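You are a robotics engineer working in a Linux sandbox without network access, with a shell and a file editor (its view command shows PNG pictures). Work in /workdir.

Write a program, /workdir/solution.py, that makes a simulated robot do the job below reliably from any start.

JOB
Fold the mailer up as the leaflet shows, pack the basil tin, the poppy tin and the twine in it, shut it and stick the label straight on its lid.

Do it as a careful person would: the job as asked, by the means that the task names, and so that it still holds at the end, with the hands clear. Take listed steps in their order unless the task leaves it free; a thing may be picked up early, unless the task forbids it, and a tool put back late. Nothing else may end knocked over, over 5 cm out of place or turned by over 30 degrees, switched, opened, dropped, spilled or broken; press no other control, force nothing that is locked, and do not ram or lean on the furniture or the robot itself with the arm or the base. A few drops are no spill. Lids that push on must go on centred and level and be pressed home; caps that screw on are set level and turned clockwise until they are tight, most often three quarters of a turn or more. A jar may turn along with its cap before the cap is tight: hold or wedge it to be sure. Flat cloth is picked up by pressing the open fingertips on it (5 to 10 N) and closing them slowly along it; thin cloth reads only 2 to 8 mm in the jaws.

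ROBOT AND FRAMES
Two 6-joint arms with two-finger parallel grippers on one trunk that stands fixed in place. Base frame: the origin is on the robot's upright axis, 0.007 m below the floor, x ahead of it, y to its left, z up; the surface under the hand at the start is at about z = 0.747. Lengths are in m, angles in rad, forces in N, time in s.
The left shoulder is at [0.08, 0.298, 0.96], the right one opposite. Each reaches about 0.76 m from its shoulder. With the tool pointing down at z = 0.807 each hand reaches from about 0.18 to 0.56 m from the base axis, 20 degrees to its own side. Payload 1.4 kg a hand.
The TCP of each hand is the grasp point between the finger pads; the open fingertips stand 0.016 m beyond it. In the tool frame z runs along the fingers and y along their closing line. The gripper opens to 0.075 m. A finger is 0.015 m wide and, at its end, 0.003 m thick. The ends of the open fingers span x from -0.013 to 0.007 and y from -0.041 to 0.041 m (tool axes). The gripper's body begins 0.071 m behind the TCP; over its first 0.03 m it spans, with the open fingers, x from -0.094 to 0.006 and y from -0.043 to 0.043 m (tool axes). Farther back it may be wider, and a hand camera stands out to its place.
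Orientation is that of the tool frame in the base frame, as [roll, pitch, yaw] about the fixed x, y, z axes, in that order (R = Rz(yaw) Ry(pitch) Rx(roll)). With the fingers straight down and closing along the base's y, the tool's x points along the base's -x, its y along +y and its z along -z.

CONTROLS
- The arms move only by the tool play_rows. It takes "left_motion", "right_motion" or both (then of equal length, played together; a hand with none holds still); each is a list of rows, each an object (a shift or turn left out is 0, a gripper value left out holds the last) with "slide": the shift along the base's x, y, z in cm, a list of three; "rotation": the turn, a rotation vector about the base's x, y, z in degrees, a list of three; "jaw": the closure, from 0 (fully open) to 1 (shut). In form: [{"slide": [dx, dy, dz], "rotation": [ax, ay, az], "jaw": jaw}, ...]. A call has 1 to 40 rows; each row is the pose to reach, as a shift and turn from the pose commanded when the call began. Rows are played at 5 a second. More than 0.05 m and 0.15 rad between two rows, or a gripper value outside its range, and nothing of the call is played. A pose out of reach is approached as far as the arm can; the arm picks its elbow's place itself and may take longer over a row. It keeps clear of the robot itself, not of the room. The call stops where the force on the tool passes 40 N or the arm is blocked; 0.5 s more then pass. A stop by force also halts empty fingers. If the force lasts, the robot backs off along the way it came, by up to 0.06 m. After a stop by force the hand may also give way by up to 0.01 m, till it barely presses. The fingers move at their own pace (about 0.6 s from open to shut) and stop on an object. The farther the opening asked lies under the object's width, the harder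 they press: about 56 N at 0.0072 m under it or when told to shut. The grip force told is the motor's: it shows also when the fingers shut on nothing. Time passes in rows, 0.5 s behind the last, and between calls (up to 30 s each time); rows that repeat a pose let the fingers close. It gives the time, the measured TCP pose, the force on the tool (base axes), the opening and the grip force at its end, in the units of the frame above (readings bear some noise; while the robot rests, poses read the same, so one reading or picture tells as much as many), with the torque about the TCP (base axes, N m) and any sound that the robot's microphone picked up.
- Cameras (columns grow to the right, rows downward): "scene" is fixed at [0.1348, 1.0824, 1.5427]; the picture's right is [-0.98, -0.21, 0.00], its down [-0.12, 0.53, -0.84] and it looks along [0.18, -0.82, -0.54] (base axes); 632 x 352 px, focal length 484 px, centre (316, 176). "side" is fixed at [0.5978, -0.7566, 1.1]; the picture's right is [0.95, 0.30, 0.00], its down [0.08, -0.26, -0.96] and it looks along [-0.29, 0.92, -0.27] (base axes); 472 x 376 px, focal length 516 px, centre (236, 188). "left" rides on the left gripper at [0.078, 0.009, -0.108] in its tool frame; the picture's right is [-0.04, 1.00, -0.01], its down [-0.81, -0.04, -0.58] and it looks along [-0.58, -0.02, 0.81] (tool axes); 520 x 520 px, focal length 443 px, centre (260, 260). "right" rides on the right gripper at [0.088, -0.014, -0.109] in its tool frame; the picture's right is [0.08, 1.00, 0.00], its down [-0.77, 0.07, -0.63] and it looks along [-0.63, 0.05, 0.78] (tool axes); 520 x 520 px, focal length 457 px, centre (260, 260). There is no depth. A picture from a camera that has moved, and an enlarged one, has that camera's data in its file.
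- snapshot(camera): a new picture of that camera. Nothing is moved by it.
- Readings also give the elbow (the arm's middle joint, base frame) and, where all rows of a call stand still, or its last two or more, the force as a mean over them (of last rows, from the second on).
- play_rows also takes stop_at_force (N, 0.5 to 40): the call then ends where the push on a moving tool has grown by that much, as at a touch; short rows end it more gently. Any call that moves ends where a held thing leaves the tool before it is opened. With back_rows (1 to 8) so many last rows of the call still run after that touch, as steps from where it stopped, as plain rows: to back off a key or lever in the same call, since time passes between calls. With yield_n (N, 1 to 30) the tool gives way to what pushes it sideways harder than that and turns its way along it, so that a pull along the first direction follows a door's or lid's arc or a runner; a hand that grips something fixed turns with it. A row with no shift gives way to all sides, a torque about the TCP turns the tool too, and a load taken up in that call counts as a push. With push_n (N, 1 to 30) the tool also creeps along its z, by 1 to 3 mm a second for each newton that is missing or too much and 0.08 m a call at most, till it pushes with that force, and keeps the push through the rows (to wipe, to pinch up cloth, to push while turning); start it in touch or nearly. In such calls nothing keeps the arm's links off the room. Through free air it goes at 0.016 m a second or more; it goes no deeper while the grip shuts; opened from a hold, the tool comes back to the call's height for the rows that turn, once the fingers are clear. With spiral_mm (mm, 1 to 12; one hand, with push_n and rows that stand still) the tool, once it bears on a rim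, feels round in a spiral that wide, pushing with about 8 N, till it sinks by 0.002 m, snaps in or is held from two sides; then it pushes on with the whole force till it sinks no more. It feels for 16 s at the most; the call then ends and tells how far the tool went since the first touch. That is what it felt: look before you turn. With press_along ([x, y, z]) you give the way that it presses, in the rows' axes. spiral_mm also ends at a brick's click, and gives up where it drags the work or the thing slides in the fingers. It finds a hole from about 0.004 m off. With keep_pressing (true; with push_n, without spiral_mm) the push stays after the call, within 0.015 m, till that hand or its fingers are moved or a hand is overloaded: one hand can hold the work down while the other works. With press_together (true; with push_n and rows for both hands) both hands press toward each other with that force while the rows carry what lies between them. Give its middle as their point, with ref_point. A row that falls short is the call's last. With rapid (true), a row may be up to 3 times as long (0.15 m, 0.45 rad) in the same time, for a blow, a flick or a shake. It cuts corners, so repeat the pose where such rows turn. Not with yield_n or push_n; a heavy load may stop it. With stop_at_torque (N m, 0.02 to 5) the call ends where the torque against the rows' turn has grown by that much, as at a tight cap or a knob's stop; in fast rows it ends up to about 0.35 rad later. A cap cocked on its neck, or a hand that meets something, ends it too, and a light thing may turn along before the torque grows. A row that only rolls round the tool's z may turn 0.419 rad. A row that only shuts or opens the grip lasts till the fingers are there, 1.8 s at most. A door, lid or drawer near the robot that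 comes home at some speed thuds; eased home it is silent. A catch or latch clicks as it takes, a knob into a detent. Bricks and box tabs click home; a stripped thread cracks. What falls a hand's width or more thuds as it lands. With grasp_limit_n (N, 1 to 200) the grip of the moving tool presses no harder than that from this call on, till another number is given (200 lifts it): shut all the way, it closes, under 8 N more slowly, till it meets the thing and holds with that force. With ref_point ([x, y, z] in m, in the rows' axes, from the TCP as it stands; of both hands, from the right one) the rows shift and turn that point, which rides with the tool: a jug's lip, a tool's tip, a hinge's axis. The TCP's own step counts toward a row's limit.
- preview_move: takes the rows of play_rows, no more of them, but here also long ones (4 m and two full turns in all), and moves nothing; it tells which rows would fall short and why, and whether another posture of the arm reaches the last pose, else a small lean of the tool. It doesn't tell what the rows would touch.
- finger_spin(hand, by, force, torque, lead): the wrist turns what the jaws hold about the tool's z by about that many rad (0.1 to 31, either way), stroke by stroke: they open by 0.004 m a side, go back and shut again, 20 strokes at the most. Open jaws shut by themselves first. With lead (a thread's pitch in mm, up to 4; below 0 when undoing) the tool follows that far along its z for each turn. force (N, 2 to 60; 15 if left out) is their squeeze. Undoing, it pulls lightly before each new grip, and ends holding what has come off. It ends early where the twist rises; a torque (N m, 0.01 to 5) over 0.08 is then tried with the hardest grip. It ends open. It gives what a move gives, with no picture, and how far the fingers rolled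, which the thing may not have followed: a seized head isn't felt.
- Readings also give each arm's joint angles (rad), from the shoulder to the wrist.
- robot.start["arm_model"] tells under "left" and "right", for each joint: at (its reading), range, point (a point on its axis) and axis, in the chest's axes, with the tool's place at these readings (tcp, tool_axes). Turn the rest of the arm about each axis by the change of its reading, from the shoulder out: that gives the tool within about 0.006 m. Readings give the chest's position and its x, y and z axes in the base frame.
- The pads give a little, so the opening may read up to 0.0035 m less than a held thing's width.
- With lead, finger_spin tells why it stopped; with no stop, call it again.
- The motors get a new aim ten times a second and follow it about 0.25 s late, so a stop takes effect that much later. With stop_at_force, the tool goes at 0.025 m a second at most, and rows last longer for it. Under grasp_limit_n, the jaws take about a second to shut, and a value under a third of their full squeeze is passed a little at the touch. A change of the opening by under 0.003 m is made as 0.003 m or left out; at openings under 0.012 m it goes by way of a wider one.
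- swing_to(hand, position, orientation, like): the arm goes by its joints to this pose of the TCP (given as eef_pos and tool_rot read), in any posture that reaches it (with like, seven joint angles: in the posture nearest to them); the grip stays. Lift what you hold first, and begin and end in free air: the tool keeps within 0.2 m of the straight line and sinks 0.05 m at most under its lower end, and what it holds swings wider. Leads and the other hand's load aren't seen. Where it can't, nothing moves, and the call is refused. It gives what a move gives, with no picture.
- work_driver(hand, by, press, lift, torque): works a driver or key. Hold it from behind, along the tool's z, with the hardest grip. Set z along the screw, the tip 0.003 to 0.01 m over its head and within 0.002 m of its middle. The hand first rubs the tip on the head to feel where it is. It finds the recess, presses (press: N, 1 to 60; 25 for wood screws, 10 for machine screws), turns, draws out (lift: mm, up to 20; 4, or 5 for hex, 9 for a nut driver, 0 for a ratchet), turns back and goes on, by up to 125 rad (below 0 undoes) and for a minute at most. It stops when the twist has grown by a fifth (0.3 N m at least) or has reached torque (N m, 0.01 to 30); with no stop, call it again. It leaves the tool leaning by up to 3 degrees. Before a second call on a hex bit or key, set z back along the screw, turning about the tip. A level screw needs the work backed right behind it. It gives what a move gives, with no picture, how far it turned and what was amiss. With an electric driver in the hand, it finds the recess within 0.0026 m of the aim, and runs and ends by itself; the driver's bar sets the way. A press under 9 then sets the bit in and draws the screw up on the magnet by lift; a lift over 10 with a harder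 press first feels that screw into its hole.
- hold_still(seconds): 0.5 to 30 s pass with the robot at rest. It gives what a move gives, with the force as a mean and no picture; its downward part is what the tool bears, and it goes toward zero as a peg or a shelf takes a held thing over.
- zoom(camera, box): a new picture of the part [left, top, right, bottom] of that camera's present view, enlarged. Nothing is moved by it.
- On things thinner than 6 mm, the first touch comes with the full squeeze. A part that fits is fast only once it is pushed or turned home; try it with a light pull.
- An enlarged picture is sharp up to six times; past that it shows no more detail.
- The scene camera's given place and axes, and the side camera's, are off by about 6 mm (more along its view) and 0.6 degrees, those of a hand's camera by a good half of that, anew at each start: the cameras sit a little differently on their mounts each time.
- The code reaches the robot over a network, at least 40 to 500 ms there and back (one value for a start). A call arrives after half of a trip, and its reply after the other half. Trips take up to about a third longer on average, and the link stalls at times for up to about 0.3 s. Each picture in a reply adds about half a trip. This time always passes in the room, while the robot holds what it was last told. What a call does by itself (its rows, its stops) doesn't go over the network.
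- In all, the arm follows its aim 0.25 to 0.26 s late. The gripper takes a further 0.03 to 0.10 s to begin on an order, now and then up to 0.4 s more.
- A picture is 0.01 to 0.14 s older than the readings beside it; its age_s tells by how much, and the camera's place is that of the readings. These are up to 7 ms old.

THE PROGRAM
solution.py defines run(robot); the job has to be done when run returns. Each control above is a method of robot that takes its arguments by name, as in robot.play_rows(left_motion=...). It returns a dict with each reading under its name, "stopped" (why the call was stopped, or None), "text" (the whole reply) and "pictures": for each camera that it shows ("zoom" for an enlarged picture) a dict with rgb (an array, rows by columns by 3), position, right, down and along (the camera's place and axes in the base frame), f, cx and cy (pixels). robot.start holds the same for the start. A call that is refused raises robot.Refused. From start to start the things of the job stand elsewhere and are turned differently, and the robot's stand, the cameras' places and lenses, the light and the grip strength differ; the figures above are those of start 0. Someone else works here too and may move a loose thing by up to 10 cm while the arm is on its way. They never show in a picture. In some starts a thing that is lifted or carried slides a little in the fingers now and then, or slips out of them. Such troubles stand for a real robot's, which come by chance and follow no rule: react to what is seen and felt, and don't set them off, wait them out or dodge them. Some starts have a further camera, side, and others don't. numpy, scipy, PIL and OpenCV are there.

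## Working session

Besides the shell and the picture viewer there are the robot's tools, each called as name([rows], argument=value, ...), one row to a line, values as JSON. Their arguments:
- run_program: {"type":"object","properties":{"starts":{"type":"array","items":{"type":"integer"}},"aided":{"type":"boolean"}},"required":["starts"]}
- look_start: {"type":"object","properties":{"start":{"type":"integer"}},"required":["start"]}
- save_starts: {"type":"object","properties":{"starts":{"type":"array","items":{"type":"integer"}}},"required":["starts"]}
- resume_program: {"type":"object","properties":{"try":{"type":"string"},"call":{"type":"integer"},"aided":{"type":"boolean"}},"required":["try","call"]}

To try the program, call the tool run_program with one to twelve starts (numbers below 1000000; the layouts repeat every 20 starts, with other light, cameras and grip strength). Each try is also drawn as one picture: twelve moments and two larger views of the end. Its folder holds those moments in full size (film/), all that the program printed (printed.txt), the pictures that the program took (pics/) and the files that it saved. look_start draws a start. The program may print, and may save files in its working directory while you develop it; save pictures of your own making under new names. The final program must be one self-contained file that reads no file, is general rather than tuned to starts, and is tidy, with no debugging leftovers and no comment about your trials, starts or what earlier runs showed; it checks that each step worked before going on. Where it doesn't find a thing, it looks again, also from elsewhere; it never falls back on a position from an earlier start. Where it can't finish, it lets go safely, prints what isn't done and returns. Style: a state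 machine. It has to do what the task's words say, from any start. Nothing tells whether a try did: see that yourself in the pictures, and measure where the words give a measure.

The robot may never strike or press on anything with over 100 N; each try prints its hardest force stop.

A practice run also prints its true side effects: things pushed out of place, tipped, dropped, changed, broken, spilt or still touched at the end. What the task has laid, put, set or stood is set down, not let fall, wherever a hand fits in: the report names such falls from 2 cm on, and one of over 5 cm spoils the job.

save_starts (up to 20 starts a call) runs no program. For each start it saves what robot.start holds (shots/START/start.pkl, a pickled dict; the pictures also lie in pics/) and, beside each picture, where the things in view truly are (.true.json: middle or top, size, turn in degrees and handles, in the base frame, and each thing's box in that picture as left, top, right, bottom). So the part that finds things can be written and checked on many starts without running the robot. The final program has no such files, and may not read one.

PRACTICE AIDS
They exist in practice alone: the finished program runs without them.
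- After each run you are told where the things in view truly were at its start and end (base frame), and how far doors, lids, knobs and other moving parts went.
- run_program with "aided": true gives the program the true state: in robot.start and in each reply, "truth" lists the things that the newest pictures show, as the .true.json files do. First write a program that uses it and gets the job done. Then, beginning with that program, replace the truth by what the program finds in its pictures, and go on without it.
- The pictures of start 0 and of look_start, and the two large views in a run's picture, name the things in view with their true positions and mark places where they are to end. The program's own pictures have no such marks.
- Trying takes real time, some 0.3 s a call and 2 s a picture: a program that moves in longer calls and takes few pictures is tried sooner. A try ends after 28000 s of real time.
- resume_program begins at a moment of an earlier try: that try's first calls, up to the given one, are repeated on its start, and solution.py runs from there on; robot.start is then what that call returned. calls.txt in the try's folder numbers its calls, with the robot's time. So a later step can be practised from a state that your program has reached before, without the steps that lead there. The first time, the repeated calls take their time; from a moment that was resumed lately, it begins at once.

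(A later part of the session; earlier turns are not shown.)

```bash
cd /workdir; cat src/g_fold.py; cat exp/pinch.py
```

```text
# ----------------------------------------------------------------- folding

# Torque (N mm) at which each kind of crease yields.
CREASE = {"front": 215, "back": 215, "lid": 195, "flap": 185,
          "ear": 22, "outer": 110, "top": 105, "inner": 105, "wing": 95}
SIDEWAYS = lean(0, 35, Y)
HANDHOLDS = ("left inner", vec(0, 188, 0)), ("left outer", vec(0, 140, 0)), ("lid", vec(160, 60, 0))
SIDE_TOP = vec(-18, 100, 55)
EAR_IN = 68
LATCHED = {"front ear": 89.5, "back ear": 89.5, "outer": 89.5, "top": 81.5, "inner": 97.7}
ROCKING_DRIFT = pose((6, -3, 0), rot(Z, 3))
WING_FORK = {"left": lean(0, 62, -Y), "right": lean(0, 55, Y)}


def sprung(degrees):
    """The angle to which a crease springs back."""
    return 0.58 * max(0, degrees - 12)


def at_angle(value, degrees):
    return value(degrees) if callable(value) else value


def ramp(angles, values):
    return lambda degrees: np.interp(degrees, angles, values)


def turning(*keys):
    """Attitude that goes through keys of (fold angle, lean ahead, lean inward, camera bearing)."""
    angles, *columns = zip(*keys)

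    def attitude(degrees):
        ahead, inward, side = (np.interp(degrees, angles, column) for column in columns)
        return lean(ahead, inward, bearing(side))

    return attitude


class Folding(Seeing):
    def seen_from(self, arm):
        """The folds as they are for this arm's site, in which its own side is the left one."""
        swap = {"left": arm.side, "right": self.other(arm).side}
        return {name: self.folds[" ".join(swap.get(word, word) for word in name.split())] for name in PANELS}

    def spot(self, arm, panel, point, **folds):
        return apply(panel_poses({**self.seen_from(arm), **folds})[panel], point)

    def work(self, arm, path, speed=30, **options):
        """Moves one hand while the other, if it holds the mailer down, pushes back as hard."""
        holder, paths, push = self.other(arm), {arm: path}, arm.push
        if holder.push[2] < -5:
            paths[holder] = []
            for waypoint in path:
                push = next((part for part in waypoint if np.ndim(part) == 1), push)
                paths[holder].append(vec(*(-0.7 * push[:2]), holder.push[2]))
        self.move(paths, speed, **options)

    def press(self, arm, force):
        """Pushes with this force, or with as much of it as keeps the reading clear of the robot's force stop."""
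        self.move({arm: [0.6 * force]})
        self.move({arm: [np.clip(0.6 + (33 - np.linalg.norm(arm.force)) / np.linalg.norm(force), 0.6, 1) * force]})

    def hold(self, arm, gap, press, *options):
        """Presses the mailer down, by the first pair of point and attitude that there is room for."""
        site, room = self.site(arm), self.gauge(arm, "card")
        point, attitude = max(options, key=lambda option: min(12, self.ease(arm, [site(*option, gap)], room)))
        self.travel(arm, site(self.spot(arm, "floor", point) + 20 * Z, attitude, gap))
        self.move({arm: [site(point + 3 * Z, attitude, gap)]}, 50)
        self.press(arm, -press * Z)
        self.folds["floor"] = self.measured["floor"] = 0
        out = ''
        for _ in range(2 if gap else 0):
            out += ' %s' % np.degrees(rot_log((arm.tip @ inv(arm.goal))[:3, :3]))
            self.move({arm: [arm.tip]})
        self.trace('hold' + out + ' force %s' % arm.force, gap)

    def release(self, arm, lift=25):
        if arm.push.any():
            self.move({arm: [0 * Z, arm.goal @ pose(lift * Z / arm.goal[2, 2])]}, 100)

    def sweep(self, arm, crease, point, angles, attitude, gap=0, finger=None, along=0, panel=None, most=5, offset=0 * Z,
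              overlap=0):
        """Carries a fingertip round a crease, pushing as hard as the crease needs, and harder where it falls short."""
        site, folds, name = self.site(arm, offset), self.seen_from(arm), crease.replace("left", arm.side)
        _, pivot, axis, _ = PANELS[crease]
        rest, extra = sprung(folds[crease]) if arm.push.any() else folds[crease], 0.0
        out = ''
        for first, last in zip(angles, angles[1:]):
            path, self.planned = [], []
            for degrees in np.linspace(first, last, 2 + int(abs(last - first) / 12))[1:]:
                poses = panel_poses({**folds, crease: degrees})
                tip = apply(poses[panel or crease], at_angle(point, degrees))
                turn = poses[crease][:3, :3] @ axis
                way = np.cross(turn, tip - apply(poses[crease], pivot))
                load = np.interp(degrees, (rest, max(rest, 0) / 0.58 + 12), (0, 1))
                if crease in ("front", "back"):
                    load *= np.interp(degrees, (131, 140), (1, 1.5))
                push = CREASE[crease.split()[-1]] * load / np.linalg.norm(way)
                push += extra * min(1, 3 * load) * (last > first)
                force = push * unit(way) + at_angle(along, degrees) * np.cross(turn, unit(way)) * (last > first)
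                if overlap:
                    tip = tip - unit(way) * bulge(at_angle(attitude, degrees), unit(way), overlap)
                path.append(site(tip, at_angle(attitude, degrees), at_angle(gap, degrees), finger) + site.force(*force))
                self.planned.append({**self.folds, name: max(rest, degrees)})
            self.work(arm, path)
            self.folds[name], rest = max(rest, last), max(rest, sprung(last))
            way = site.force(*unit(way))[0]
            short = arm.short() @ way
            extra = np.clip(extra + short / (way @ arm.give() @ way), -1, most)
            out += ' %d:%.1f/%.0f' % (last, push, short)
            self.glance('%s %d' % (name, last))
        self.trace(name + out)

    def drag(self, goal):
        """Slides the mailer over the table under the open fingertips of both hands."""
        places, gap = {}, 30 if self.fixed else 60
        for arm in self.right, self.left:
            room, still, options = self.gauge(arm, "card"), self.gauge(arm, "card", "arm"), []
            flat = [point for panel, point in HANDHOLDS if abs(self.spot(arm, panel, point, floor=0)[2]) < 15]
            for point, attitude in product([SIDE_TOP] if self.fixed else flat or [60 * Y],
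                                           (SIDEWAYS, lean(0, 8, Y), lean(18, 8, Y), lean(5, 20, -X))):
                start, end = (Site(mailer, arm)(point, attitude, gap) for mailer in (self.mailer, goal))
                options.append((min(15, self.ease(arm, [start], room), self.ease(arm, [end], still)), point, attitude))
            _, point, attitude = max(options, key=lambda option: option[0])
            places[arm] = Site(np.eye(4), arm)(point + 2 * Z, attitude)[0]
            self.travel(arm, self.site(arm)(self.spot(arm, "floor", point) + 20 * Z, attitude, gap))
        self.move({arm: [self.mailer @ place, -3.5 * Z] for arm, place in places.items()}, 40)
        pulls = {arm: 4 * unit(((goal - self.mailer) @ place)[:3, 3] + 1e-6) for arm, place in places.items()}
        self.planned = None
        self.mailer = goal
        self.move({arm: [(pose(pulls[arm]) @ goal @ place, pulls[arm] - 3.5 * Z), (goal @ place, -3.5 * Z)]
                   for arm, place in places.items()}, 40)
        self.trace('dragged %s' % [arm.short().round() for arm in self.arms])
        self.move({arm: [0 * Z, goal @ pose(25 * Z) @ place] for arm, place in places.items()}, 100)

    def bring(self, station):
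        for _ in range(4):
            if self.lies_at(station, 12):
                return
            self.drag(station)
            self.survey()

    def pry(self, arm, crease, edge, attitude, gap, push, angles):
        """Lifts a flat panel off the table by pushing the outer finger against its cut edge."""
        out = np.cross(Z, PANELS[crease][2])
        site = self.site(arm)
        self.travel(arm, site(edge + 6 * out + 20 * Z, attitude(0), gap, out))
        self.move({arm: [site(edge + 5 * out, attitude(0), gap, out), -2 * Z]}, 30)
        offset = -arm.short() * Z
        site = self.site(arm, offset)
        self.work(arm, [site(edge, attitude(0), gap, out) + site.force(*(-push * out - 2 * Z)),
                        site.force(*(-push * out))])
        across = site.force(*out)[0]
        self.trace('pry z %.1f edge %.1f' % (offset[2], across @ arm.short()))
        offset = offset - across * (across @ arm.short())
        self.sweep(arm, crease, edge, angles, attitude, gap, out, along=push, most=1, offset=offset)
        self.work(arm, [(0 * Z,), self.site(arm)(edge + 9 * out + 28 * Z, attitude(0), gap, out)], 60)

    def lift_back(self, attempt):
        """Starts the back wall's fold: a finger slides under the lid by way of its left wing."""
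        def fork(degrees):
            return lean(0, 66, rot(Y, -np.clip(degrees - 5, 0, 85)) @ -X)

        arm, holder, lower, gap = self.left, self.right, X - Z, ramp((0, 60), (70, 30))
        if self.folds["left wing"] < 9:
            self.hold(holder, OPEN, 22, ((130, 50, 0), lean(0, 30, Y)), ((105, 50, 0), lean(5, 28, Y)),
                      ((125, 72, 0), lean(10, 12, Y)), ((90, 50, 0), lean(8, 25, Y)))
            self.pry(arm, "left wing", vec(168, 139.3, 0), lambda a: lean(14, 12 - 0.5 * a, -X), 30,
                     (6, 7.5, 5)[attempt % 3], (0, 15, 28, 42))
            self.folds["left wing"] = 15
            self.release(holder)
            return
        self.hold(holder, 40, 20, ((-5, 25, 0), lean(0, 30, Y)))
        site = self.site(arm)
        self.travel(arm, site((155, 160, 30), fork(0), 70, lower))
        self.move({arm: [site((155, 160, 12), fork(0), 70, lower), site((155, 150, 0), fork(0), 70, lower),
                         -1.5 * Z]}, 30)
        self.work(arm, [site((155, 72, 0), fork(0), 70, lower) + site.force(0, -3, -1.5)], 40)
        self.trace('under %s' % arm.short().round())
        self.sweep(arm, "back", (155, 72, -11), (8, 25, 50, 82, 35), fork, gap, lower, most=2)
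        self.work(arm, [site(swung("back", 35, (155, 165, -11)), fork(35), gap(35), lower) + (0 * Z,)], 100)
        self.release(holder)

    def raise_front(self, attempt):
        """Pushing the lifted lid down rocks the front up, so that a fingertip gets under its edge."""
        def point(degrees):
            slant, depth = np.radians(min(90, degrees + 23)), np.interp(degrees, (32, 67), (17, 12))
            return -108.7 + depth * np.sin(slant), 32, -3 - depth * np.cos(slant)

        arm, holder, rest, attitude = self.right, self.left, self.folds["front"], lean(32, 8, Y)
        floor, aslant = vec(18, 45, 0), lean(10, 38, -X)
        self.bring(self.stations["front"])
        if rest >= 32:
            self.hold(holder, 0, 6, (floor, aslant))
        else:
            rock = [self.site(holder)(swung("back", self.folds["back"] + turn, (170, 40, 5)), lean(25, 25, -X))
                    for turn in (10, 0, -9, -18)]
            self.travel(holder, rock[0])
        site, first = self.site(arm), max(32, rest - 5)
        start = swung("front", first, point(first))
        self.travel(arm, site(start + vec(-20, 0, 20), lean(27, 8, Y)))
        self.move({arm: [site(start - 20 * X, lean(27, 8, Y))]})
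        if rest < 32:
            self.move({holder: rock})
            self.mailer = self.mailer @ ROCKING_DRIFT
            site = self.site(arm)
        self.move({arm: [site(start, attitude)]}, 40)
        self.settle(arm, tolerance=2)
        self.glance('under')
        if rest < 32:
            self.travel(holder, self.site(holder)(floor + 60 * Z, aslant))
            self.move({holder: [self.site(holder)(floor + 3 * Z, aslant)]})
        self.move({holder: [vec(-2, 0, -13)], arm: [site.force(*rot(Y, first) @ (4, 0, 3 * (rest < 25)))]}, 40)
        self.press(holder, vec(-3, 0, -23))
        self.trace('holder %s %s' % (holder.force, holder.short().round()))
        self.folds["front"] = max(20, rest / 0.58 + 12)
        angles = [first] + [a for a in (50, 75, 100, 125, 140, 151, 158, 160, 161 + attempt) if a > first + 10] + [70]
        self.sweep(arm, "front", point, angles, attitude, along=ramp((30, 65, 130, 160), (4.5, 1.5, 1.5, 0)), most=10)
        self.work(arm, [site((-85, 32, 70), attitude) + (0 * Z,)], 100)
        self.folds.update({"front": 88, "left front ear": -35, "right front ear": -35})
        self.release(holder)

    def raise_back(self, attempt):
        self.bring(self.stations["back"])
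        arm, holder, hook, rest = self.left, self.right, lean(0, 62, -X), self.folds["back"]
        self.hold(holder, OPEN, 25, ((0, 188, 0), lean(0, 40, Y)))
        site = self.site(arm)
        self.travel(arm, site(swung("back", rest - 6, (168, 170, -10)), hook))
        self.move({arm: [site(swung("back", rest - 6, (168, 72, -10)), hook)]}, 100)
        angles = [rest - 4] + [a for a in (60, 90, 115, 132, 142, 143) if a > rest + 10] + [75]
        self.sweep(arm, "back", (168, 72, -8), angles, hook, along=ramp((30, 60, 130, 160), (0, 1, 1, 0)), most=2.5)
        self.work(arm, [site(swung("back", 72, (168, 170, -8)), hook) + (0 * Z,)], 80)
        self.release(holder)

    def fold_ears(self, arm):
        self.bring(self.stations[arm.side + " ears"])
        holder, site, folds = self.other(arm), self.site(arm), self.seen_from(arm)
        self.hold(holder, 24, 16, ((-2, 48, 0), lean(0, 32, Y)))
        for ear, start, above, point, attitude in (
                ("left back ear", (80, 138, -30), (0, 50, 35), (76, 136, -1.5),
                 turning((-15, 35, 42, 10), (45, 42, 45, 25), (90, 35, 32, 70), (155, 30, 22, 80))),
                ("left front ear", (-80, 140, -20), (10, 35, 35), (-76, 139, -1.5),
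                 turning((-15, 0, 40, 115), (60, 0, 42, 100), (155, 5, 32, 85)))):
            if folds[ear] < EAR_IN:
                first, start = folds[ear] - 10, self.spot(arm, ear, start)
                self.travel(arm, site(start + above, attitude(first - 5)))
                self.move({arm: [site(start, attitude(first - 5))]}, 100)
                angles = [first] + [a for a in (60, 110, 150, 151) if a > first + 25] + [70]
                self.sweep(arm, ear, point, angles, attitude, overlap=20, most=2)
                self.work(arm, [site((np.sign(point[0]) * 20, 170, 60), attitude(80)) + (0 * Z,)], 120)
        self.release(holder)

    def lid_grip(self, arm, degrees, lift=0, following=1.0):
        turn = rot(Y, following * (90 - degrees))
        return self.site(arm)(swung("back", degrees, (203 + lift, 48, 0)), [turn @ way for way in lean(0, 32, Y)])

    def take_lid(self, arm):
        """Takes the lid by its top and stands it upright, so as to hold the mailer by it."""
        rest = self.folds["back"] + 0.6 * self.folds["lid"]
        self.travel(arm, (self.lid_grip(arm, rest, 80, 0)[0], 64))
        self.move({arm: [self.lid_grip(arm, rest, 0, 0.4)[0]]}, 100)
        self.settle(arm, tolerance=2.5, tries=1)
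        self.move({arm: [24.0, self.lid_grip(arm, rest / 2 + 45, 0, 0.6), 0.0, 0.0, self.lid_grip(arm, 90), -4 * Z]},
                  grasp_limit_n=40)
        self.folds.update(back=90, lid=0)
        self.trace('lid gap %.1f' % arm.gap)
        if arm.gap < 1.2:
            raise Trouble("the fingers missed the lid")

    def slide(self, arm, station):
        """Takes the mailer to a station by its lid, and looks where it has got to."""
        for _ in range(3):
            if not self.lies_at(station, 10):
                self.travel(self.other(arm), self.rest(self.other(arm)))
                self.move({arm: [0 * Z, station @ inv(self.mailer) @ arm.goal, -4 * Z]}, 50)
                self.mailer = station
            self.survey()
            if self.lies_at(station, 12):
                return

    def lies_at(self, station, reach):
        distance, angle = apart(self.mailer, station)
        return distance < reach and np.degrees(angle) < reach / 3

    def leave_lid(self, arm):
        self.move({arm: [self.lid_grip(arm, 86), 0 * Z, 50.0, self.lid_grip(arm, 86, 90) + (50.0,)]}, 120)
        self.folds["back"] = 85

    def stand_side(self, arm):
        """Gets a finger under a flat side while the other hand lifts the mailer, and folds the side up and over."""
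        site, holder = self.site(arm), self.other(arm)
        attitude = turning((10, 20, 48, 0), (60, 30, 42, 0), (90, 34, 30, 0))
        leaning, upright = (78, 91) if self.folds[holder.side + " outer"] < 45 else (87, 88)
        self.travel(arm, site((0, 250, 30), attitude(0)))
        self.move({arm: [site((0, 240, 4), attitude(0)), site((0, 192, 4), attitude(0))],
                   holder: [self.lid_grip(holder, 88, 72) + (0 * Z,), 0.0]}, 60)
        self.glance('lifted')
        self.move({arm: [site((0, 192, 22), attitude(0)) + site.force(0, 0, 1), 0.0, 0.0],
                   holder: [self.lid_grip(holder, 88), -6 * Z, self.lid_grip(holder, leaning)]}, 50)
        self.folds["back"] = leaning
        self.sweep(arm, "left outer", (0, 192, -1.5), (14, 40, 65, 92), attitude, ramp((35, 85), (0, 48)), -Y,
                   panel="left inner", most=2)
        self.folds[arm.side + " outer"] = 90
        for angles in (0, 60), (60, 90):
            self.sweep(arm, "left top", lambda a: (-2, 196 + a / 22, -1.5), angles,
                       turning((0, 34, 30, 0), (80, 34, 6, 0)), 48, -Y, panel="left inner", most=2)
            self.move({holder: [self.lid_grip(holder, upright)]}, 40)

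    def catch_side(self, arm):
        """Stands a side that has sprung open upright again, with the outer finger."""
        site, holder, rest = self.site(arm), self.other(arm), self.folds[arm.side + " outer"]
        attitude, point = turning((50, 30, 48, 0), (90, 34, 32, 0)), vec(0, 146, -1.5)
        start = swung("left outer", max(5, rest - 14), point)
        self.move({holder: [self.lid_grip(holder, 89) + (-6 * Z,)]}, 40)
        self.travel(arm, site(start + vec(0, 35, 35), attitude(0), OPEN, Y))
        self.move({arm: [site(start, attitude(0), OPEN, Y)]})
        self.sweep(arm, "left outer", point, (max(8, rest - 10), 80, 92), attitude, ramp((60, 92), (OPEN, 55)), Y,
                   most=2)
        self.work(arm, [site((0, 105, 45), lean(34, 16, -X), 46, Y) + site.force(0, -1, -1)])
        self.folds.update({arm.side + " outer": 90, arm.side + " top": 90, arm.side + " inner": 25})

    def tuck_side(self, arm):
        """Swings the inner wall down, pinches it to the outer one and draws it down so that its tabs catch."""
        attitude = turning((0, 34, 6, 0), (40, 34, 0, 0))
        self.folds["back"] = 89
        self.sweep(arm, "left inner", lambda a: (-2, 200 + a / 25, -1.5), (0, 35, 70), attitude,
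                   lambda a: 12 + 36 * np.cos(np.radians(a)), -Y, -1, most=2)
        self.pinch_side(arm, 8.5)

    def pinch_side(self, arm, gap):
        """Pinches the inner wall to the outer one, which brings its tabs over their slots, and draws it down."""
        site, attitude = self.site(arm), lean(34, 0, -X)
        self.folds.update({arm.side + " outer": 90, arm.side + " top": 80, arm.side + " inner": 99})
        self.move({arm: [site((0, 100, 15), attitude, gap) + (-2 * Z,), gap, gap]}, 30, grasp_limit_n=200)
        if arm.gap > 12:
            self.move({arm: [(arm.tip, 0 * Z), 26.0, 5 * Z, gap, gap, gap]})
            self.trace('again %.1f' % arm.gap)
        self.move({arm: [(arm.tip, -6 * Z), -12 * Z, gap, gap]}, 30)
        self.trace('drawn %.1f %.0f %s' % (arm.gap, self.robot.grip[arm.side], arm.short().round()))
        if arm.gap < 12 and not self.clicked():
            self.move({arm: [site.force(0, -3, -18), site.force(0, 3, -20), -20 * Z]}, 40)
        self.work(arm, [(-5 * Z,), (30.0,), (0 * Z,), site((-20, 100, 85), attitude, 30)], 80)

    def curl(self, side):
        return self.folds[side + " top"] + self.folds[side + " inner"]

    def closed(self, side):
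        return self.folds[side + " outer"] > 80 and self.curl(side) > 125

    def clicked(self):
        return self.heard.count("click") >= 2

    def latch_side(self, arm):
        """Presses on the top of a side, pinching it anew between times, until both its tabs are heard to click."""
        upright = lean(10, 15, Y)
        for gap, y, press in (None, 96, 20), (7, 96, 24), (9, 93, 26), (5, 99, 28):
            if self.clicked():
                break
            if gap:
                self.travel(arm, self.site(arm)((-10, 98, 80), lean(34, 0, -X), 32))
                self.move({arm: [self.site(arm)((0, 98, 16), lean(34, 0, -X), 32)]})
                self.settle(arm)
                self.pinch_side(arm, gap)
            self.survey()
            if not self.closed(arm.side):
                return
            site = self.site(arm)
            self.travel(arm, site((0, y, 70), upright, 40))
            self.settle(arm)
            self.move({arm: [site((0, y, 60), upright, 40)]})
            self.press(arm, -press * Z)
            self.move({arm: [0 * Z, site((0, y, 72), upright, 40)]})
        if self.clicked():
            latched = {"front": 88.3, **{f"{arm.side} {part}": degrees for part, degrees in LATCHED.items()}}
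            for known in self.folds, self.measured, self.fixed:
                known.update(latched)

    def close_side(self, arm):
        holder = self.other(arm)
        self.take_lid(holder)
        self.slide(holder, self.stations[arm.side + " side"])
        if self.folds[arm.side + " outer"] < 75:
            self.heard = ""
        if not self.closed(arm.side) and not self.clicked():
            (self.stand_side if self.curl(arm.side) < 40 else self.catch_side)(arm)
            self.tuck_side(arm)
        self.latch_side(arm)
        if "right inner" in self.fixed:
            self.slide(holder, self.stations["box"])
        self.leave_lid(holder)

    def fold_wing(self, arm):
        """Folds a wing flat onto the lid and keeps hold of both."""
        site, attitude, rest = self.site(arm), WING_FORK[arm.side], self.folds[arm.side + " wing"]
        start = self.spot(arm, "left wing", (164, 127, -16))
        self.travel(arm, site(start + vec(0, 45, 20), attitude))
        self.move({arm: [site(start, attitude)]}, 100)
        angles = [rest - 10] + [a for a in (45, 90) if a > rest + 15] + [135]
        self.sweep(arm, "left wing", (164, 124, -3), angles, attitude,
                   lambda a: max(0, 36 * np.sin(np.radians(a)) + a / 11), -X, most=2)
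        self.work(arm, [site((50, 62, 110), attitude, 11) + (0 * Z,), (11.0,)])
        self.move({arm: [site((51, 62, 110), attitude, 0), 0.0, 0.0, 0.0]}, grasp_limit_n=40)
        self.trace('wing gap %.1f' % arm.gap)
        if not 4.2 < arm.gap < 12:
            self.folds[arm.side + " wing"] = max(rest, 45)
            self.move({arm: [site((45, 70, 110), attitude, 40), site((40, 170, 125), attitude, 50)]}, 80)
            raise Trouble(f"the fingers missed the {arm.side} wing")
        self.folds[arm.side + " wing"] = 172

    def leave_wing(self, arm):
        site, attitude = self.site(arm), WING_FORK[arm.side]
        self.folds[arm.side + " wing"] = 92
        self.move({arm: [site((40, 72, 110), attitude, 44) + (0 * Z,), site((38, 105, 112), attitude, 50)]}, 40)
        self.move({arm: [site((30, 170, 140), attitude, 50)]}, 120)

    def fold_flap(self, arm):
        site = self.site(arm)

        def attitude(degrees):
            return [rot(Y, np.interp(degrees, (0, 100), (-5, 22))) @ way for way in lean(0, 40, Y)]

        start = self.spot(arm, "flap", (252, 25, -16))
        self.move({arm: [site(start + 35 * Z, attitude(0)), site(start, attitude(0))]}, 100)
        self.sweep(arm, "flap", (251, 25, -3), (-15, 18, 32, 48, 65, 85, 105), attitude,
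                   ramp((0, 60, 105), (0, 45, 52)), -X, along=ramp((40, 90), (-1, 1)), most=4,
                   offset=site.force(-7, 0, 0)[0])

    def straddle(self, arm, lid, flap, lever, wider=0, y=-15):
        """Waypoint with one fingertip on the flap, so far from its crease, and the other on the lid."""
        slant = min(22 + lid, 32)
        front = self.spot(arm, "flap", (213 + lever, y, -3), lid=lid, flap=flap)
        gap = (self.spot(arm, "lid", (213, y, -3), lid=lid) - front) @ rot(Y, -lid) @ X / np.cos(np.radians(slant))
        attitude = [rot(Y, np.interp(lid, (10, 70, 78), (22, -38, -8))) @ way for way in lean(0, 40, Y)]
        return self.site(arm)(front + gap * rot(Y, slant - lid) @ X, attitude, gap + wider, X)

    def lid_force(self, arm, lid, along):
        """The force that turns the lid to this angle while the flap is pushed along it."""
        rest = max(0, self.folds["lid"])
        across = (CREASE["lid"] * np.interp(lid, (rest, rest / 0.58 + 12), (0, 1)) - 22 * along) / 80
        return self.site(arm).force(*rot(Y, -lid) @ (-across, 0, -along))

    def pinch_flap(self, arm, lever):
        """Pushes the flap down onto the wings and pinches it to the lid. Gives the lever that the finger got on it."""
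        lid, rest = max(0, self.folds["lid"]), min(80, self.folds["flap"])
        tip, gap = self.straddle(arm, lid, rest - 14, lever, 12)
        above, astride = (pose(self.site(arm).force(*rot(Y, -lid) @ (12, 0, up))[0]) @ tip for up in (30, 0))
        self.travel(arm, (above, gap))
        self.move({arm: [astride]})
        self.settle(arm, tolerance=2, tries=2)
        self.work(arm, [self.straddle(arm, lid + ahead, flap, lever) + self.lid_force(arm, lid + ahead, along)
                        for ahead, flap, along in ((0, rest + 3, 0.3), (3, 90, 3), (6, 104, 4.2), (10, 118, 5))])
        self.glance('pushed %s' % arm.short().round())
        planned = arm.gap_aim
        self.move({arm: [planned - 8, planned - 18, planned - 18, planned - 18]}, grasp_limit_n=PINCH)
        self.glance('pinched %.1f of %.1f' % (arm.gap, planned))
        if arm.gap < planned - 16.5:
            raise Trouble("the fingers missed the flap")
        return lever + 0.9 * (arm.gap - planned)

    def lower_lid(self, arm, lever):
        """Lowers the pinched lid till the flap is behind the front wall."""
        squeeze = arm.gap - 8
        for lid in [a for a in (25, 45, 62) if a > self.folds["lid"] + 15] + [70]:
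            self.work(arm, [(self.straddle(arm, degrees, 116, lever)[0], squeeze) + self.lid_force(arm, degrees, ALONG)
                            for degrees in (lid - 5, lid)])
            self.glance('lid %d %s %.1f' % (lid, arm.short().round(), arm.gap))
            if arm.gap < squeeze + 1 or arm.short()[2] < -22:
                raise Trouble("the lid does not go down with its flap in")

    def shut_lid(self, attempt):
        """Tucks the flap in and presses the lid down, while the other hand stands behind the mailer as a stop."""
        if not self.lies_at(self.stations["box"], 27):
            self.bring(self.stations["box"])
        arm, stop = self.right, self.left
        behind = [self.site(stop)(point, lean(0, 57, -X)) for point in ((85, 60, 40), (72, 34, 8), (63, 32, 1))]
        self.travel(stop, behind[0])
        self.move({stop: behind[1:]})
        self.settle(stop, tolerance=2, tries=1)
        self.move({stop: [-6 * Z]})
        lever = self.pinch_flap(arm, (39, 44, 34)[attempt % 3])
        self.lower_lid(arm, lever)
        for lid, press, wider in (73, 3.5, 3), (78, 4.5, 3), (86, 6, 20), (90, 12, 20):
            self.work(arm, [self.straddle(arm, lid, 116, lever, wider) + (-press * Z,)] * 2, 50)
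            self.glance('lid %d %s' % (lid, arm.short().round()))
        self.folds.update(lid=91, flap=89)
        self.release(arm, 40)
        self.move({stop: [0 * Z, behind[1], behind[0]]})

    def press_home(self, attempt):
        """Presses on the lid at its hinge and at its front edge, and feels whether the two are level."""
        arm, upright, heights = self.left, lean(0, 12, Y), []
        self.travel(self.right, self.rest(self.right))
        for x in 42, -36:
            above, on = (self.site(arm)((x, 0, z), upright) for z in (85, 56))
            self.travel(arm, above)
            self.move({arm: [on]})
            self.press(arm, -(12 + 5 * attempt) * Z)
            heights.append(arm.tip[2, 3])
            self.move({arm: [0 * Z, above]}, 100)
        self.lid_rise = heights[1] - heights[0]
        self.trace('lid rise %.1f at %.1f' % (self.lid_rise, heights[0] - self.mailer[2, 3]))

    def bend_right_wing(self, attempt):
        self.take_lid(self.left)
        self.slide(self.left, self.stations["box"])
        self.fold_wing(self.right)
        self.leave_wing(self.right)
        self.wing_folded = True
        self.leave_lid(self.left)

    def bend_flap(self, attempt):
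        left, right = self.arms
        self.take_lid(right)
        self.slide(right, self.stations["box"])
        self.fold_wing(left)
        self.move({left: [-6 * Z]})
        self.move({right: [0 * Z, 30.0, self.lid_grip(right, 89, 85) + (30.0,)]}, 100)
        self.fold_flap(right)
        tip, gap = self.straddle(right, 0, 50, 35, 10, 25)
        self.move({right: [self.straddle(right, 0, 85, 35, 4, 25) + (-1 * Z,), (tip, gap, 0 * Z), pose(35 * Z) @ tip]})
        self.folds["flap"] = 62
        self.leave_wing(left)


_pf=Job.pinch_flap
def pf(job,arm,lever):
    M=job.mailer
    for dx,dz in TRIALS:
        say('trial',dx,dz); job.mailer=M@pose((dx,0,dz)); lid=max(0,job.folds['lid'])
        try: l=_pf(job,arm,lever); say('   lever %.0f'%l)
        except Trouble as e: say('  !!',e); l=lever
        tip,gap=job.straddle(arm,lid,45,l,10)
        job.work(arm,[job.straddle(arm,lid+6,105,l,6)+job.lid_force(arm,lid+6,3),job.straddle(arm,lid,80,l,6)+(-1*Z,),(tip,gap,0*Z),(pose(30*Z)@tip,)],60)
        job.mailer=M; job.glance('let'); m,f=true_state(job.robot.truth); job.folds.update({k:f[k] for k in('lid','flap') if k in f})
        if m is not None: M=job.mailer=job.tie@m
    job.mailer=M@pose(LAST); return _pf(job,arm,lever)
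Job.pinch_flap=pf
```

```bash
cd /workdir; ls runs/088_start205/pics | grep png | head -70 | tr '\n' ' '; cat src/d_arm.py
```

```text
688_right.png 697_side.png 698_zoom.png 700_zoom.png 702_zoom.png 707_zoom.png 709_zoom.png 711_zoom.png 717_zoom.png 719_zoom.png 721_zoom.png 727_zoom.png 729_zoom.png 731_zoom.png 737_zoom.png 739_zoom.png 741_zoom.png 747_zoom.png 749_zoom.png 751_zoom.png 756_zoom.png 758_zoom.png 760_zoom.png 766_zoom.png 768_zoom.png 770_zoom.png 772_zoom.png 774_zoom.png 776_zoom.png 790_left.png 791_right.png 801_zoom.png 803_zoom.png 805_zoom.png 810_zoom.png 812_zoom.png 814_zoom.png 818_zoom.png 820_zoom.png 823_zoom.png 828_zoom.png 830_zoom.png 832_zoom.png 838_zoom.png 840_zoom.png 842_zoom.png 846_zoom.png 848_zoom.png 850_zoom.png 855_zoom.png 857_zoom.png 859_zoom.png 864_zoom.png 867_zoom.png 869_zoom.png 871_zoom.png 873_zoom.png 875_zoom.png 877_zoom.png 883_left.png 884_right.png # -------------------------------------------------------------------- arms

OPEN = 75.0
TIP = pose(16 * Z)


class Trouble(Exception):
    """A step did not work."""


class OutOfReach(Trouble):
    """A hand can't get to where it is wanted."""


def pointing(fingers, camera):
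    """Hand orientation from the way the fingers point and the side on which the camera stands out."""
    z = unit(np.asarray(fingers, float))
    y = unit(np.cross(z, camera))
    return np.array([np.cross(y, z), y, z]).T


@lru_cache(None)
def hand_shape(gap):
    """Balls (x, y, z, radius) that outline a hand, in the frame of its fingertips."""
    balls = []
    for back in (0, 8, 15, 22, 32, 42, 50, 57, 69):
        reach = np.interp(back, (0, 22, 42, 57), (7, 29, 55, 94))
        thick = np.interp(back, (0, 27, 69), (1.6, 6.5, 23.7))
        balls += [(x, s * (gap / 2 + y), -back, 0) for x in np.linspace(6.5, -reach, 2 + back // 12)
                  for y in (0, thick) for s in (1, -1)]
    balls += [(x, y, -92, 12) for x in np.linspace(-82, -6, 5) for y in np.linspace(-31, 31, 4)]
    balls += [(-44, 0, z, 33) for z in (-125, -150)] + [(-44, 0, -182, 42)]
    return np.array(balls + [(x, 0, -124, 8) for x in (10, 30, 50)] + [(85, 0, -124, 25)])


class Arm:
    """One arm: what it was told, what it reads, and where its fingertips truly are."""

    # Errors of the readings: base pose, joint zeros, sag per torque, joint scale, camera mount, lens.
    BASE, ZERO, SAG, SCALE, MOUNT, LENS = (slice(6 * k, 6 * k + 6) for k in range(6))
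    SPREAD = np.r_[15, 15, 15, 0.015, 0.015, 0.02, 0.01, 0.02, 0.02, 0.05, 0.03, 0.06,
                   1e-6, 0.001, 0.001, 0.01, 0.008, 1e-6, [0.005] * 6, 3, 3, 3, [0.005] * 3, 0.008, 0.004, 0.004]
    PLAY = vec(3.5, 2.0, 1.2, 1.1, 2.2, 1.3) / 1000
    STIFFNESS = vec(80, 80, 80, 10, 10, 10)
    MIDDLE = vec(0, 0.8, 1.5, 0.6, 0, 0)

    def __init__(self, side, start):
        self.side, self.sign = side, 1 if side == "left" else -1
        self.chain = Chain(start["arm_model"][side], np.array(start["chest position"]))
        self.errors = np.zeros(len(self.SPREAD))
        self.friction, self.bias = vec(6.5, 27, 16, 18, 17, 15) / 1000, vec(0, -4.5, -1.5, 0, 0, 0) / 1000
        self.aim = self.read_pose(start)
        self.way, self.gap_aim = np.zeros(6), 1000 * start[side + "_finger_gap"]
        self.push, self.turned, self.carrying, self.taken_at = np.zeros(3), None, [], None
        self.update(start)
        picture = Picture(start["pictures"][side])
        self.mount, self.lens = inv(self.read @ TIP) @ picture.told, (picture.f, picture.centre)
        self.goal, self.sights, self.fingers = self.tip, [], []

    def read_pose(self, reply):
        turn = Rotation.from_euler("xyz", reply[self.side + "_tool_rot"]).as_matrix()
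        return pose(1000 * np.array(reply[self.side + "_eef_pos"]), turn)

    def update(self, reply):
        self.read = self.read_pose(reply)
        self.q = self.chain.joints(reply[self.side + "_joint angles"])
        finer = self.chain.inverse(self.read)
        if np.abs(finer - self.q).max() < 0.01:
            self.q = finer
        self.lag = self.chain.inverse(self.aim) - self.q
        self.slack = np.clip((self.lag - self.bias) / self.friction, -1, 1)
        self.gap = 1000 * reply[self.side + "_finger_gap"]
        self.force = np.array(reply[self.side + "_ft_force"])

    def joint_errors(self, q, slack, errors):
        return (errors[self.ZERO] + errors[self.SAG] * self.chain.load(q) + errors[self.SCALE] * (q - self.MIDDLE)
                - self.PLAY * slack)

    def tip_at(self, q, slack, errors):
        true = self.chain.forward(q + self.joint_errors(q, slack, errors))
        return self.base_error(errors) @ true @ TIP

    def base_error(self, errors):
        return pose(self.chain.base) @ nudge(errors[self.BASE]) @ pose(-self.chain.base)

    @property
    def tip(self):
        return self.tip_at(self.q, self.slack, self.errors)

    def joints_for(self, tip):
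        """The readings at which the fingertips truly stand at this pose."""
        true = self.chain.inverse(inv(self.base_error(self.errors)) @ tip @ inv(TIP))
        return true - self.joint_errors(true - self.errors[self.ZERO], 0, self.errors)

    def margin(self, tip):
        return self.chain.margin(self.joints_for(tip))

    def joints_near(self, tip):
        """The same, but clear of the joints' stops: where need be the hand turns a little about its fingertips."""
        def misfit(q):
            T = self.tip_at(q, 0, self.errors)
            return np.r_[(T - tip)[:3, 3], 15 * rot_log(T[:3, :3] @ tip[:3, :3].T)]

        def slopes(q):
            return np.vstack([self.levers(q), 15 * self.chain.jacobian(q)[3:]])

        q, bounds = self.joints_for(tip), (self.chain.low + 0.08, self.chain.high - 0.08)
        if self.chain.margin(q) < 0.08:
            q = least_squares(misfit, np.clip(q, *bounds), slopes, bounds, "dogbox", xtol=1e-4, max_nfev=60).x
            if np.any(apart(self.tip_at(q, 0, self.errors), tip) > vec(3, 0.5)):
                raise OutOfReach(f"the {self.side} arm can't reach {tip[:3, 3].round()}")
        return q

    def balls(self, q, gap, laden=True):
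        """Middles and radii of balls that outline the hand, what it carries and the forearm."""
        (*_, elbow, wrist, centre, _), (*_, pitch, swing, _) = self.chain.frames(q)[1:]
        hand = np.vstack([hand_shape(round(self.gap if self.carrying else gap)), *self.carrying * laden])
        links = np.vstack([np.linspace(wrist, elbow, 7), centre - 45 * swing, centre - 74 * swing,
                           wrist + 10 * pitch, wrist - 10 * pitch])
        middles = apply(self.tip_at(q, 0, self.errors), hand[:, :3]), apply(self.base_error(self.errors), links)
        return np.vstack(middles), np.r_[hand[:, 3], 42, [36] * 6, 38, 38, 40, 40]

    def drag(self, q):
        """How far each moving joint trails its aim."""
        return self.friction + vec(0, 0.002 * (abs(self.chain.load(q)[1]) - 9), 0, 0, 0, 0)

    def levers(self, q):
        J = self.chain.jacobian(q)
        return J[:3] + np.cross(J[3:].T, TIP[2, 3] * J[3:, 5]).T

    def bend(self, q):
        """Matrix of how far (rad) the joints yield to a newton on the fingertips."""
        return (self.levers(q) / self.STIFFNESS).T / 1000

    def lead(self, q, way, push):
        """The aim that brings the joints to q against their friction and play, with the fingertips pushing."""
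        return q + way * (self.drag(q) + self.PLAY) + self.bias + self.bend(q) @ push

    def give(self):
        """Matrix of how far (mm) the fingertips yield to a newton."""
        return self.levers(self.q) @ self.bend(self.q)

    def short(self):
        """What is left (mm) of the way to the goal."""
        return (self.goal - self.tip)[:3, 3]

    def place_camera(self, picture):
        """Corrects a picture's pose and lens by what is known of this arm's errors."""
        picture.pose = self.tip @ inv(self.read @ TIP) @ picture.told @ nudge(self.errors[self.MOUNT])
        zoom, *shift = self.errors[self.LENS]
        picture.f, picture.centre = picture.f * (1 + zoom), picture.centre + picture.f * np.array(shift)

    def pixel_misfit(self, matches, camera, errors):
        points, pixels, normals = matches
        local, (zoom, *shift), (f, centre) = apply(inv(camera), points), errors[self.LENS], self.lens
        return np.sum((centre + f * ((1 + zoom) * local[:, :2] / local[:, 2:] + shift) - pixels) * normals, 1)

    def add_sight(self, matches, camera):
        """Keeps matches between known points and pixels, allowing for a little unmodelled error at each pose."""
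        matches = [column[::len(column) // 100 + 1] for column in matches]
        r = self.pixel_misfit(matches, camera, self.errors)
        J = np.array([self.pixel_misfit(matches, camera @ nudge(v), self.errors) - r
                      for v in np.diag(np.repeat([0.5, 0.0015], 3))]).T
        noise = np.diag(0.7 ** 2 + 2 * r ** 2) + J @ J.T
        self.sights.append((self.q, self.slack, matches, np.linalg.inv(np.linalg.cholesky(noise))))

    def calibrate(self):
        def misfit(errors):
            mount = self.mount @ nudge(errors[self.MOUNT])
            return np.concatenate(
                [self.pixel_misfit(matches, mount, errors) for matches in self.fingers]
                + [white @ self.pixel_misfit(matches, self.tip_at(q, slack, errors) @ mount, errors)
                   for q, slack, matches, white in self.sights])

        self.errors, _ = gauss_newton(misfit, self.errors, self.SPREAD, 2, 50)
        self.errors, _ = gauss_newton(misfit, self.errors, self.SPREAD, 1, 3)
        self.goal = self.tip


class Body:
    """Both arms and the cameras."""

    def __init__(self, robot):
        self.robot = robot
        self.left, self.right = self.arms = Arm("left", robot.start), Arm("right", robot.start)
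        self.card_green = {"left": 0.3, "right": 0.3, "scene": 0.3}
        self.scene_error = np.eye(4)
        self.scene_view = Picture(robot.snapshot(camera="scene")["pictures"]["scene"])
        self.heard, self.resting = "", False

    def note(self, reply):
        for arm in self.arms:
            arm.update(reply)
        self.heard += " ".join(re.findall("heard:.*", reply["text"]))
        self.resting = False

    def play(self, aims, **options):
        """Plays lists of (joint aim, gap), one for each arm that moves, as rows."""
        steps = [{arm: (arm.chain.forward(np.clip(q, arm.chain.low + 0.01, arm.chain.high - 0.01)), gap)
                  for arm, (q, gap) in zip(aims, step)} for step in zip(*aims.values())]
        hitches = 0
        while steps:
            rows = [{arm: (arm.aim, arm.gap_aim) for arm in aims}]
            for ends in steps:
                last = rows[-1]
                parts = 1 + int(max(max(np.divide(apart(last[arm][0], ends[arm][0]), (49, 0.147))) for arm in aims))
                rows += [{arm: (blend(last[arm][0], end, (k + 1) / parts), gap) for arm, (end, gap) in ends.items()}
                         for k in range(parts)]
            chunk, steps = rows[1:41], rows[41:]
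            motions = {arm.side + "_motion": [
                {"slide": ((T[:3, 3] - arm.aim[:3, 3]) / 10).tolist(),
                 "rotation": np.degrees(rot_log(T[:3, :3] @ arm.aim[:3, :3].T)).tolist(),
                 "jaw": float(np.clip(1 - gap / OPEN, 0, 1))}
                for T, gap in (row[arm] for row in chunk)] for arm in aims}
            reply = self.robot.play_rows(**motions, **options)
            ended = reply["stopped"] or re.search(rf"would meet|out of reach[^(]*\b{len(chunk)}\b", reply["text"])
            for arm in aims:
                arm.aim, arm.gap_aim = (arm.read_pose(reply), chunk[-1][arm][1]) if ended else chunk[-1][arm]
            self.note(reply)
            if ended:
                self.regain()
            passing = re.search(r"row (\d+)[^:\n]*: the (arm would meet|held thing left)", reply["text"])
            dropped = "left the tool" in reply["text"] and any(arm.carrying for arm in aims)
            stopped = dropped or reply["stopped"] and not passing
            if passing and not dropped and len(rows) > 2 and hitches < 6:
                hitches += 1
                steps = rows[int(passing[1]) + max(1, hitches - 1):] or rows[-1:]
            elif stopped or ended and any(apart(arm.read, chunk[-1][arm][0])[0] > 35 and not arm.push.any()
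                                          for arm in aims):
                for arm in aims:
                    arm.goal, arm.push, arm.turned = arm.tip, np.zeros(3), None
                    arm.carrying = [] if dropped else arm.carrying
                raise Trouble(f"a move was stopped: {reply['stopped']}") if stopped else OutOfReach("a move fell short")

    def regain(self):
        """After a call that ended early the commanded poses are unknown; a swing to a given pose settles each."""
        for arm in self.arms:
            place, turn = arm.aim[:3, 3] / 1000, Rotation.from_matrix(arm.aim[:3, :3]).as_euler("xyz")
            try:
                self.note(self.robot.swing_to(hand=arm.side, position=place.tolist(), orientation=turn.tolist()))
            except self.robot.Refused:
                arm.aim = arm.read

    def move(self, paths, speed=60.0, **options):
        """Moves one or both arms in step. A waypoint gives any of: fingertip pose, gap, force to push with."""
        aims = {arm: [] for arm in paths}
        last = {arm: [arm.gap_aim, arm.push, arm.goal] for arm in paths}
        turned = {arm: arm.q - arm.PLAY * arm.slack if arm.turned is None else arm.turned for arm in paths}
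        ways = {arm: arm.way for arm in paths}
        for step in zip(*paths.values()):
            ends, count = {arm: list(last[arm]) for arm in paths}, 1
            for arm, waypoint in zip(paths, step):
                for part in waypoint if isinstance(waypoint, tuple) else [waypoint]:
                    ends[arm][np.ndim(part)] = part
                (gap0, push0, T0), (gap, push, T) = last[arm], ends[arm]
                change = (*apart(T0, T), abs(gap - gap0), np.linalg.norm(push - push0))
                count = max(count, 1 + int(max(change / vec(speed / 5, min(0.13, speed / 500), 20, speed / 20))))
            for arm in paths:
                (gap0, push0, T0), (gap, push, T) = last[arm], ends[arm]
                for t in np.arange(1, count + 1) / count:
                    q = arm.joints_near(blend(T0, T, t))
                    moved = np.abs(q - turned[arm]) > 0.002
                    ways[arm] = np.where(moved, np.sign(q - turned[arm]), ways[arm])
                    turned[arm] = np.where(moved, q, turned[arm])
                    if T is T0:
                        strain = arm.bend(q) @ (push - push0)
                        ways[arm] = np.where(np.abs(strain) > arm.friction, np.sign(strain), ways[arm])
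                    aims[arm].append((arm.lead(q, ways[arm], push0 + t * (push - push0)), gap0 + t * (gap - gap0)))
            last = ends
        for arm in paths:
            (_, arm.push, arm.goal), arm.way, arm.turned = last[arm], ways[arm], turned[arm]
        self.play(aims, **options)

    def settle(self, *arms, tolerance=1.2, tries=3):
        """Takes out what friction left of the last move; for hands in free air."""
        for _ in range(tries):
            aims = {}
            for arm in arms:
                if apart(arm.tip, arm.goal)[0] > tolerance:
                    q = arm.joints_near(arm.goal)
                    short = q - (arm.q - arm.PLAY * arm.slack)
                    back = short * arm.way < -0.003
                    arm.way = np.where(back, -arm.way, arm.way)
                    aim = np.where(back, arm.lead(q, arm.way, arm.push), arm.q + arm.lag + short)
                    aims[arm] = [(aim, arm.gap_aim)] * 2
            if not aims:
                return
            self.play(aims)

    def look(self, arm):
        """A picture from a hand's camera, once the arms have come to rest."""
        if not self.resting:
            self.note(self.robot.hold_still(seconds=0.7))
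            self.resting = True
        data = self.robot.snapshot(camera=arm.side)["pictures"][arm.side]
        picture = Picture(data, self.card_green[arm.side])
        arm.place_camera(picture)
        return picture

    def overview(self, points=None):
        """A picture from the scene camera, enlarged about the given points."""
        self.scene_view.pose = self.scene_view.told @ self.scene_error
        if points is None:
            data = self.robot.snapshot(camera="scene")["pictures"]["scene"]
        else:
            pixels = self.scene_view.project(points).reshape(-1, 2)
            low = np.clip(pixels.min(0) - 4, 0, self.scene_view.size - 30)
            high = np.clip(pixels.max(0) + 4, low + 30, self.scene_view.size)
            data = self.robot.zoom(camera="scene", box=[int(v) for v in (*low, *high)])["pictures"]["zoom"]
        picture = Picture(data, self.card_green["scene"])
        picture.pose = picture.told @ self.scene_error
        return picture
```

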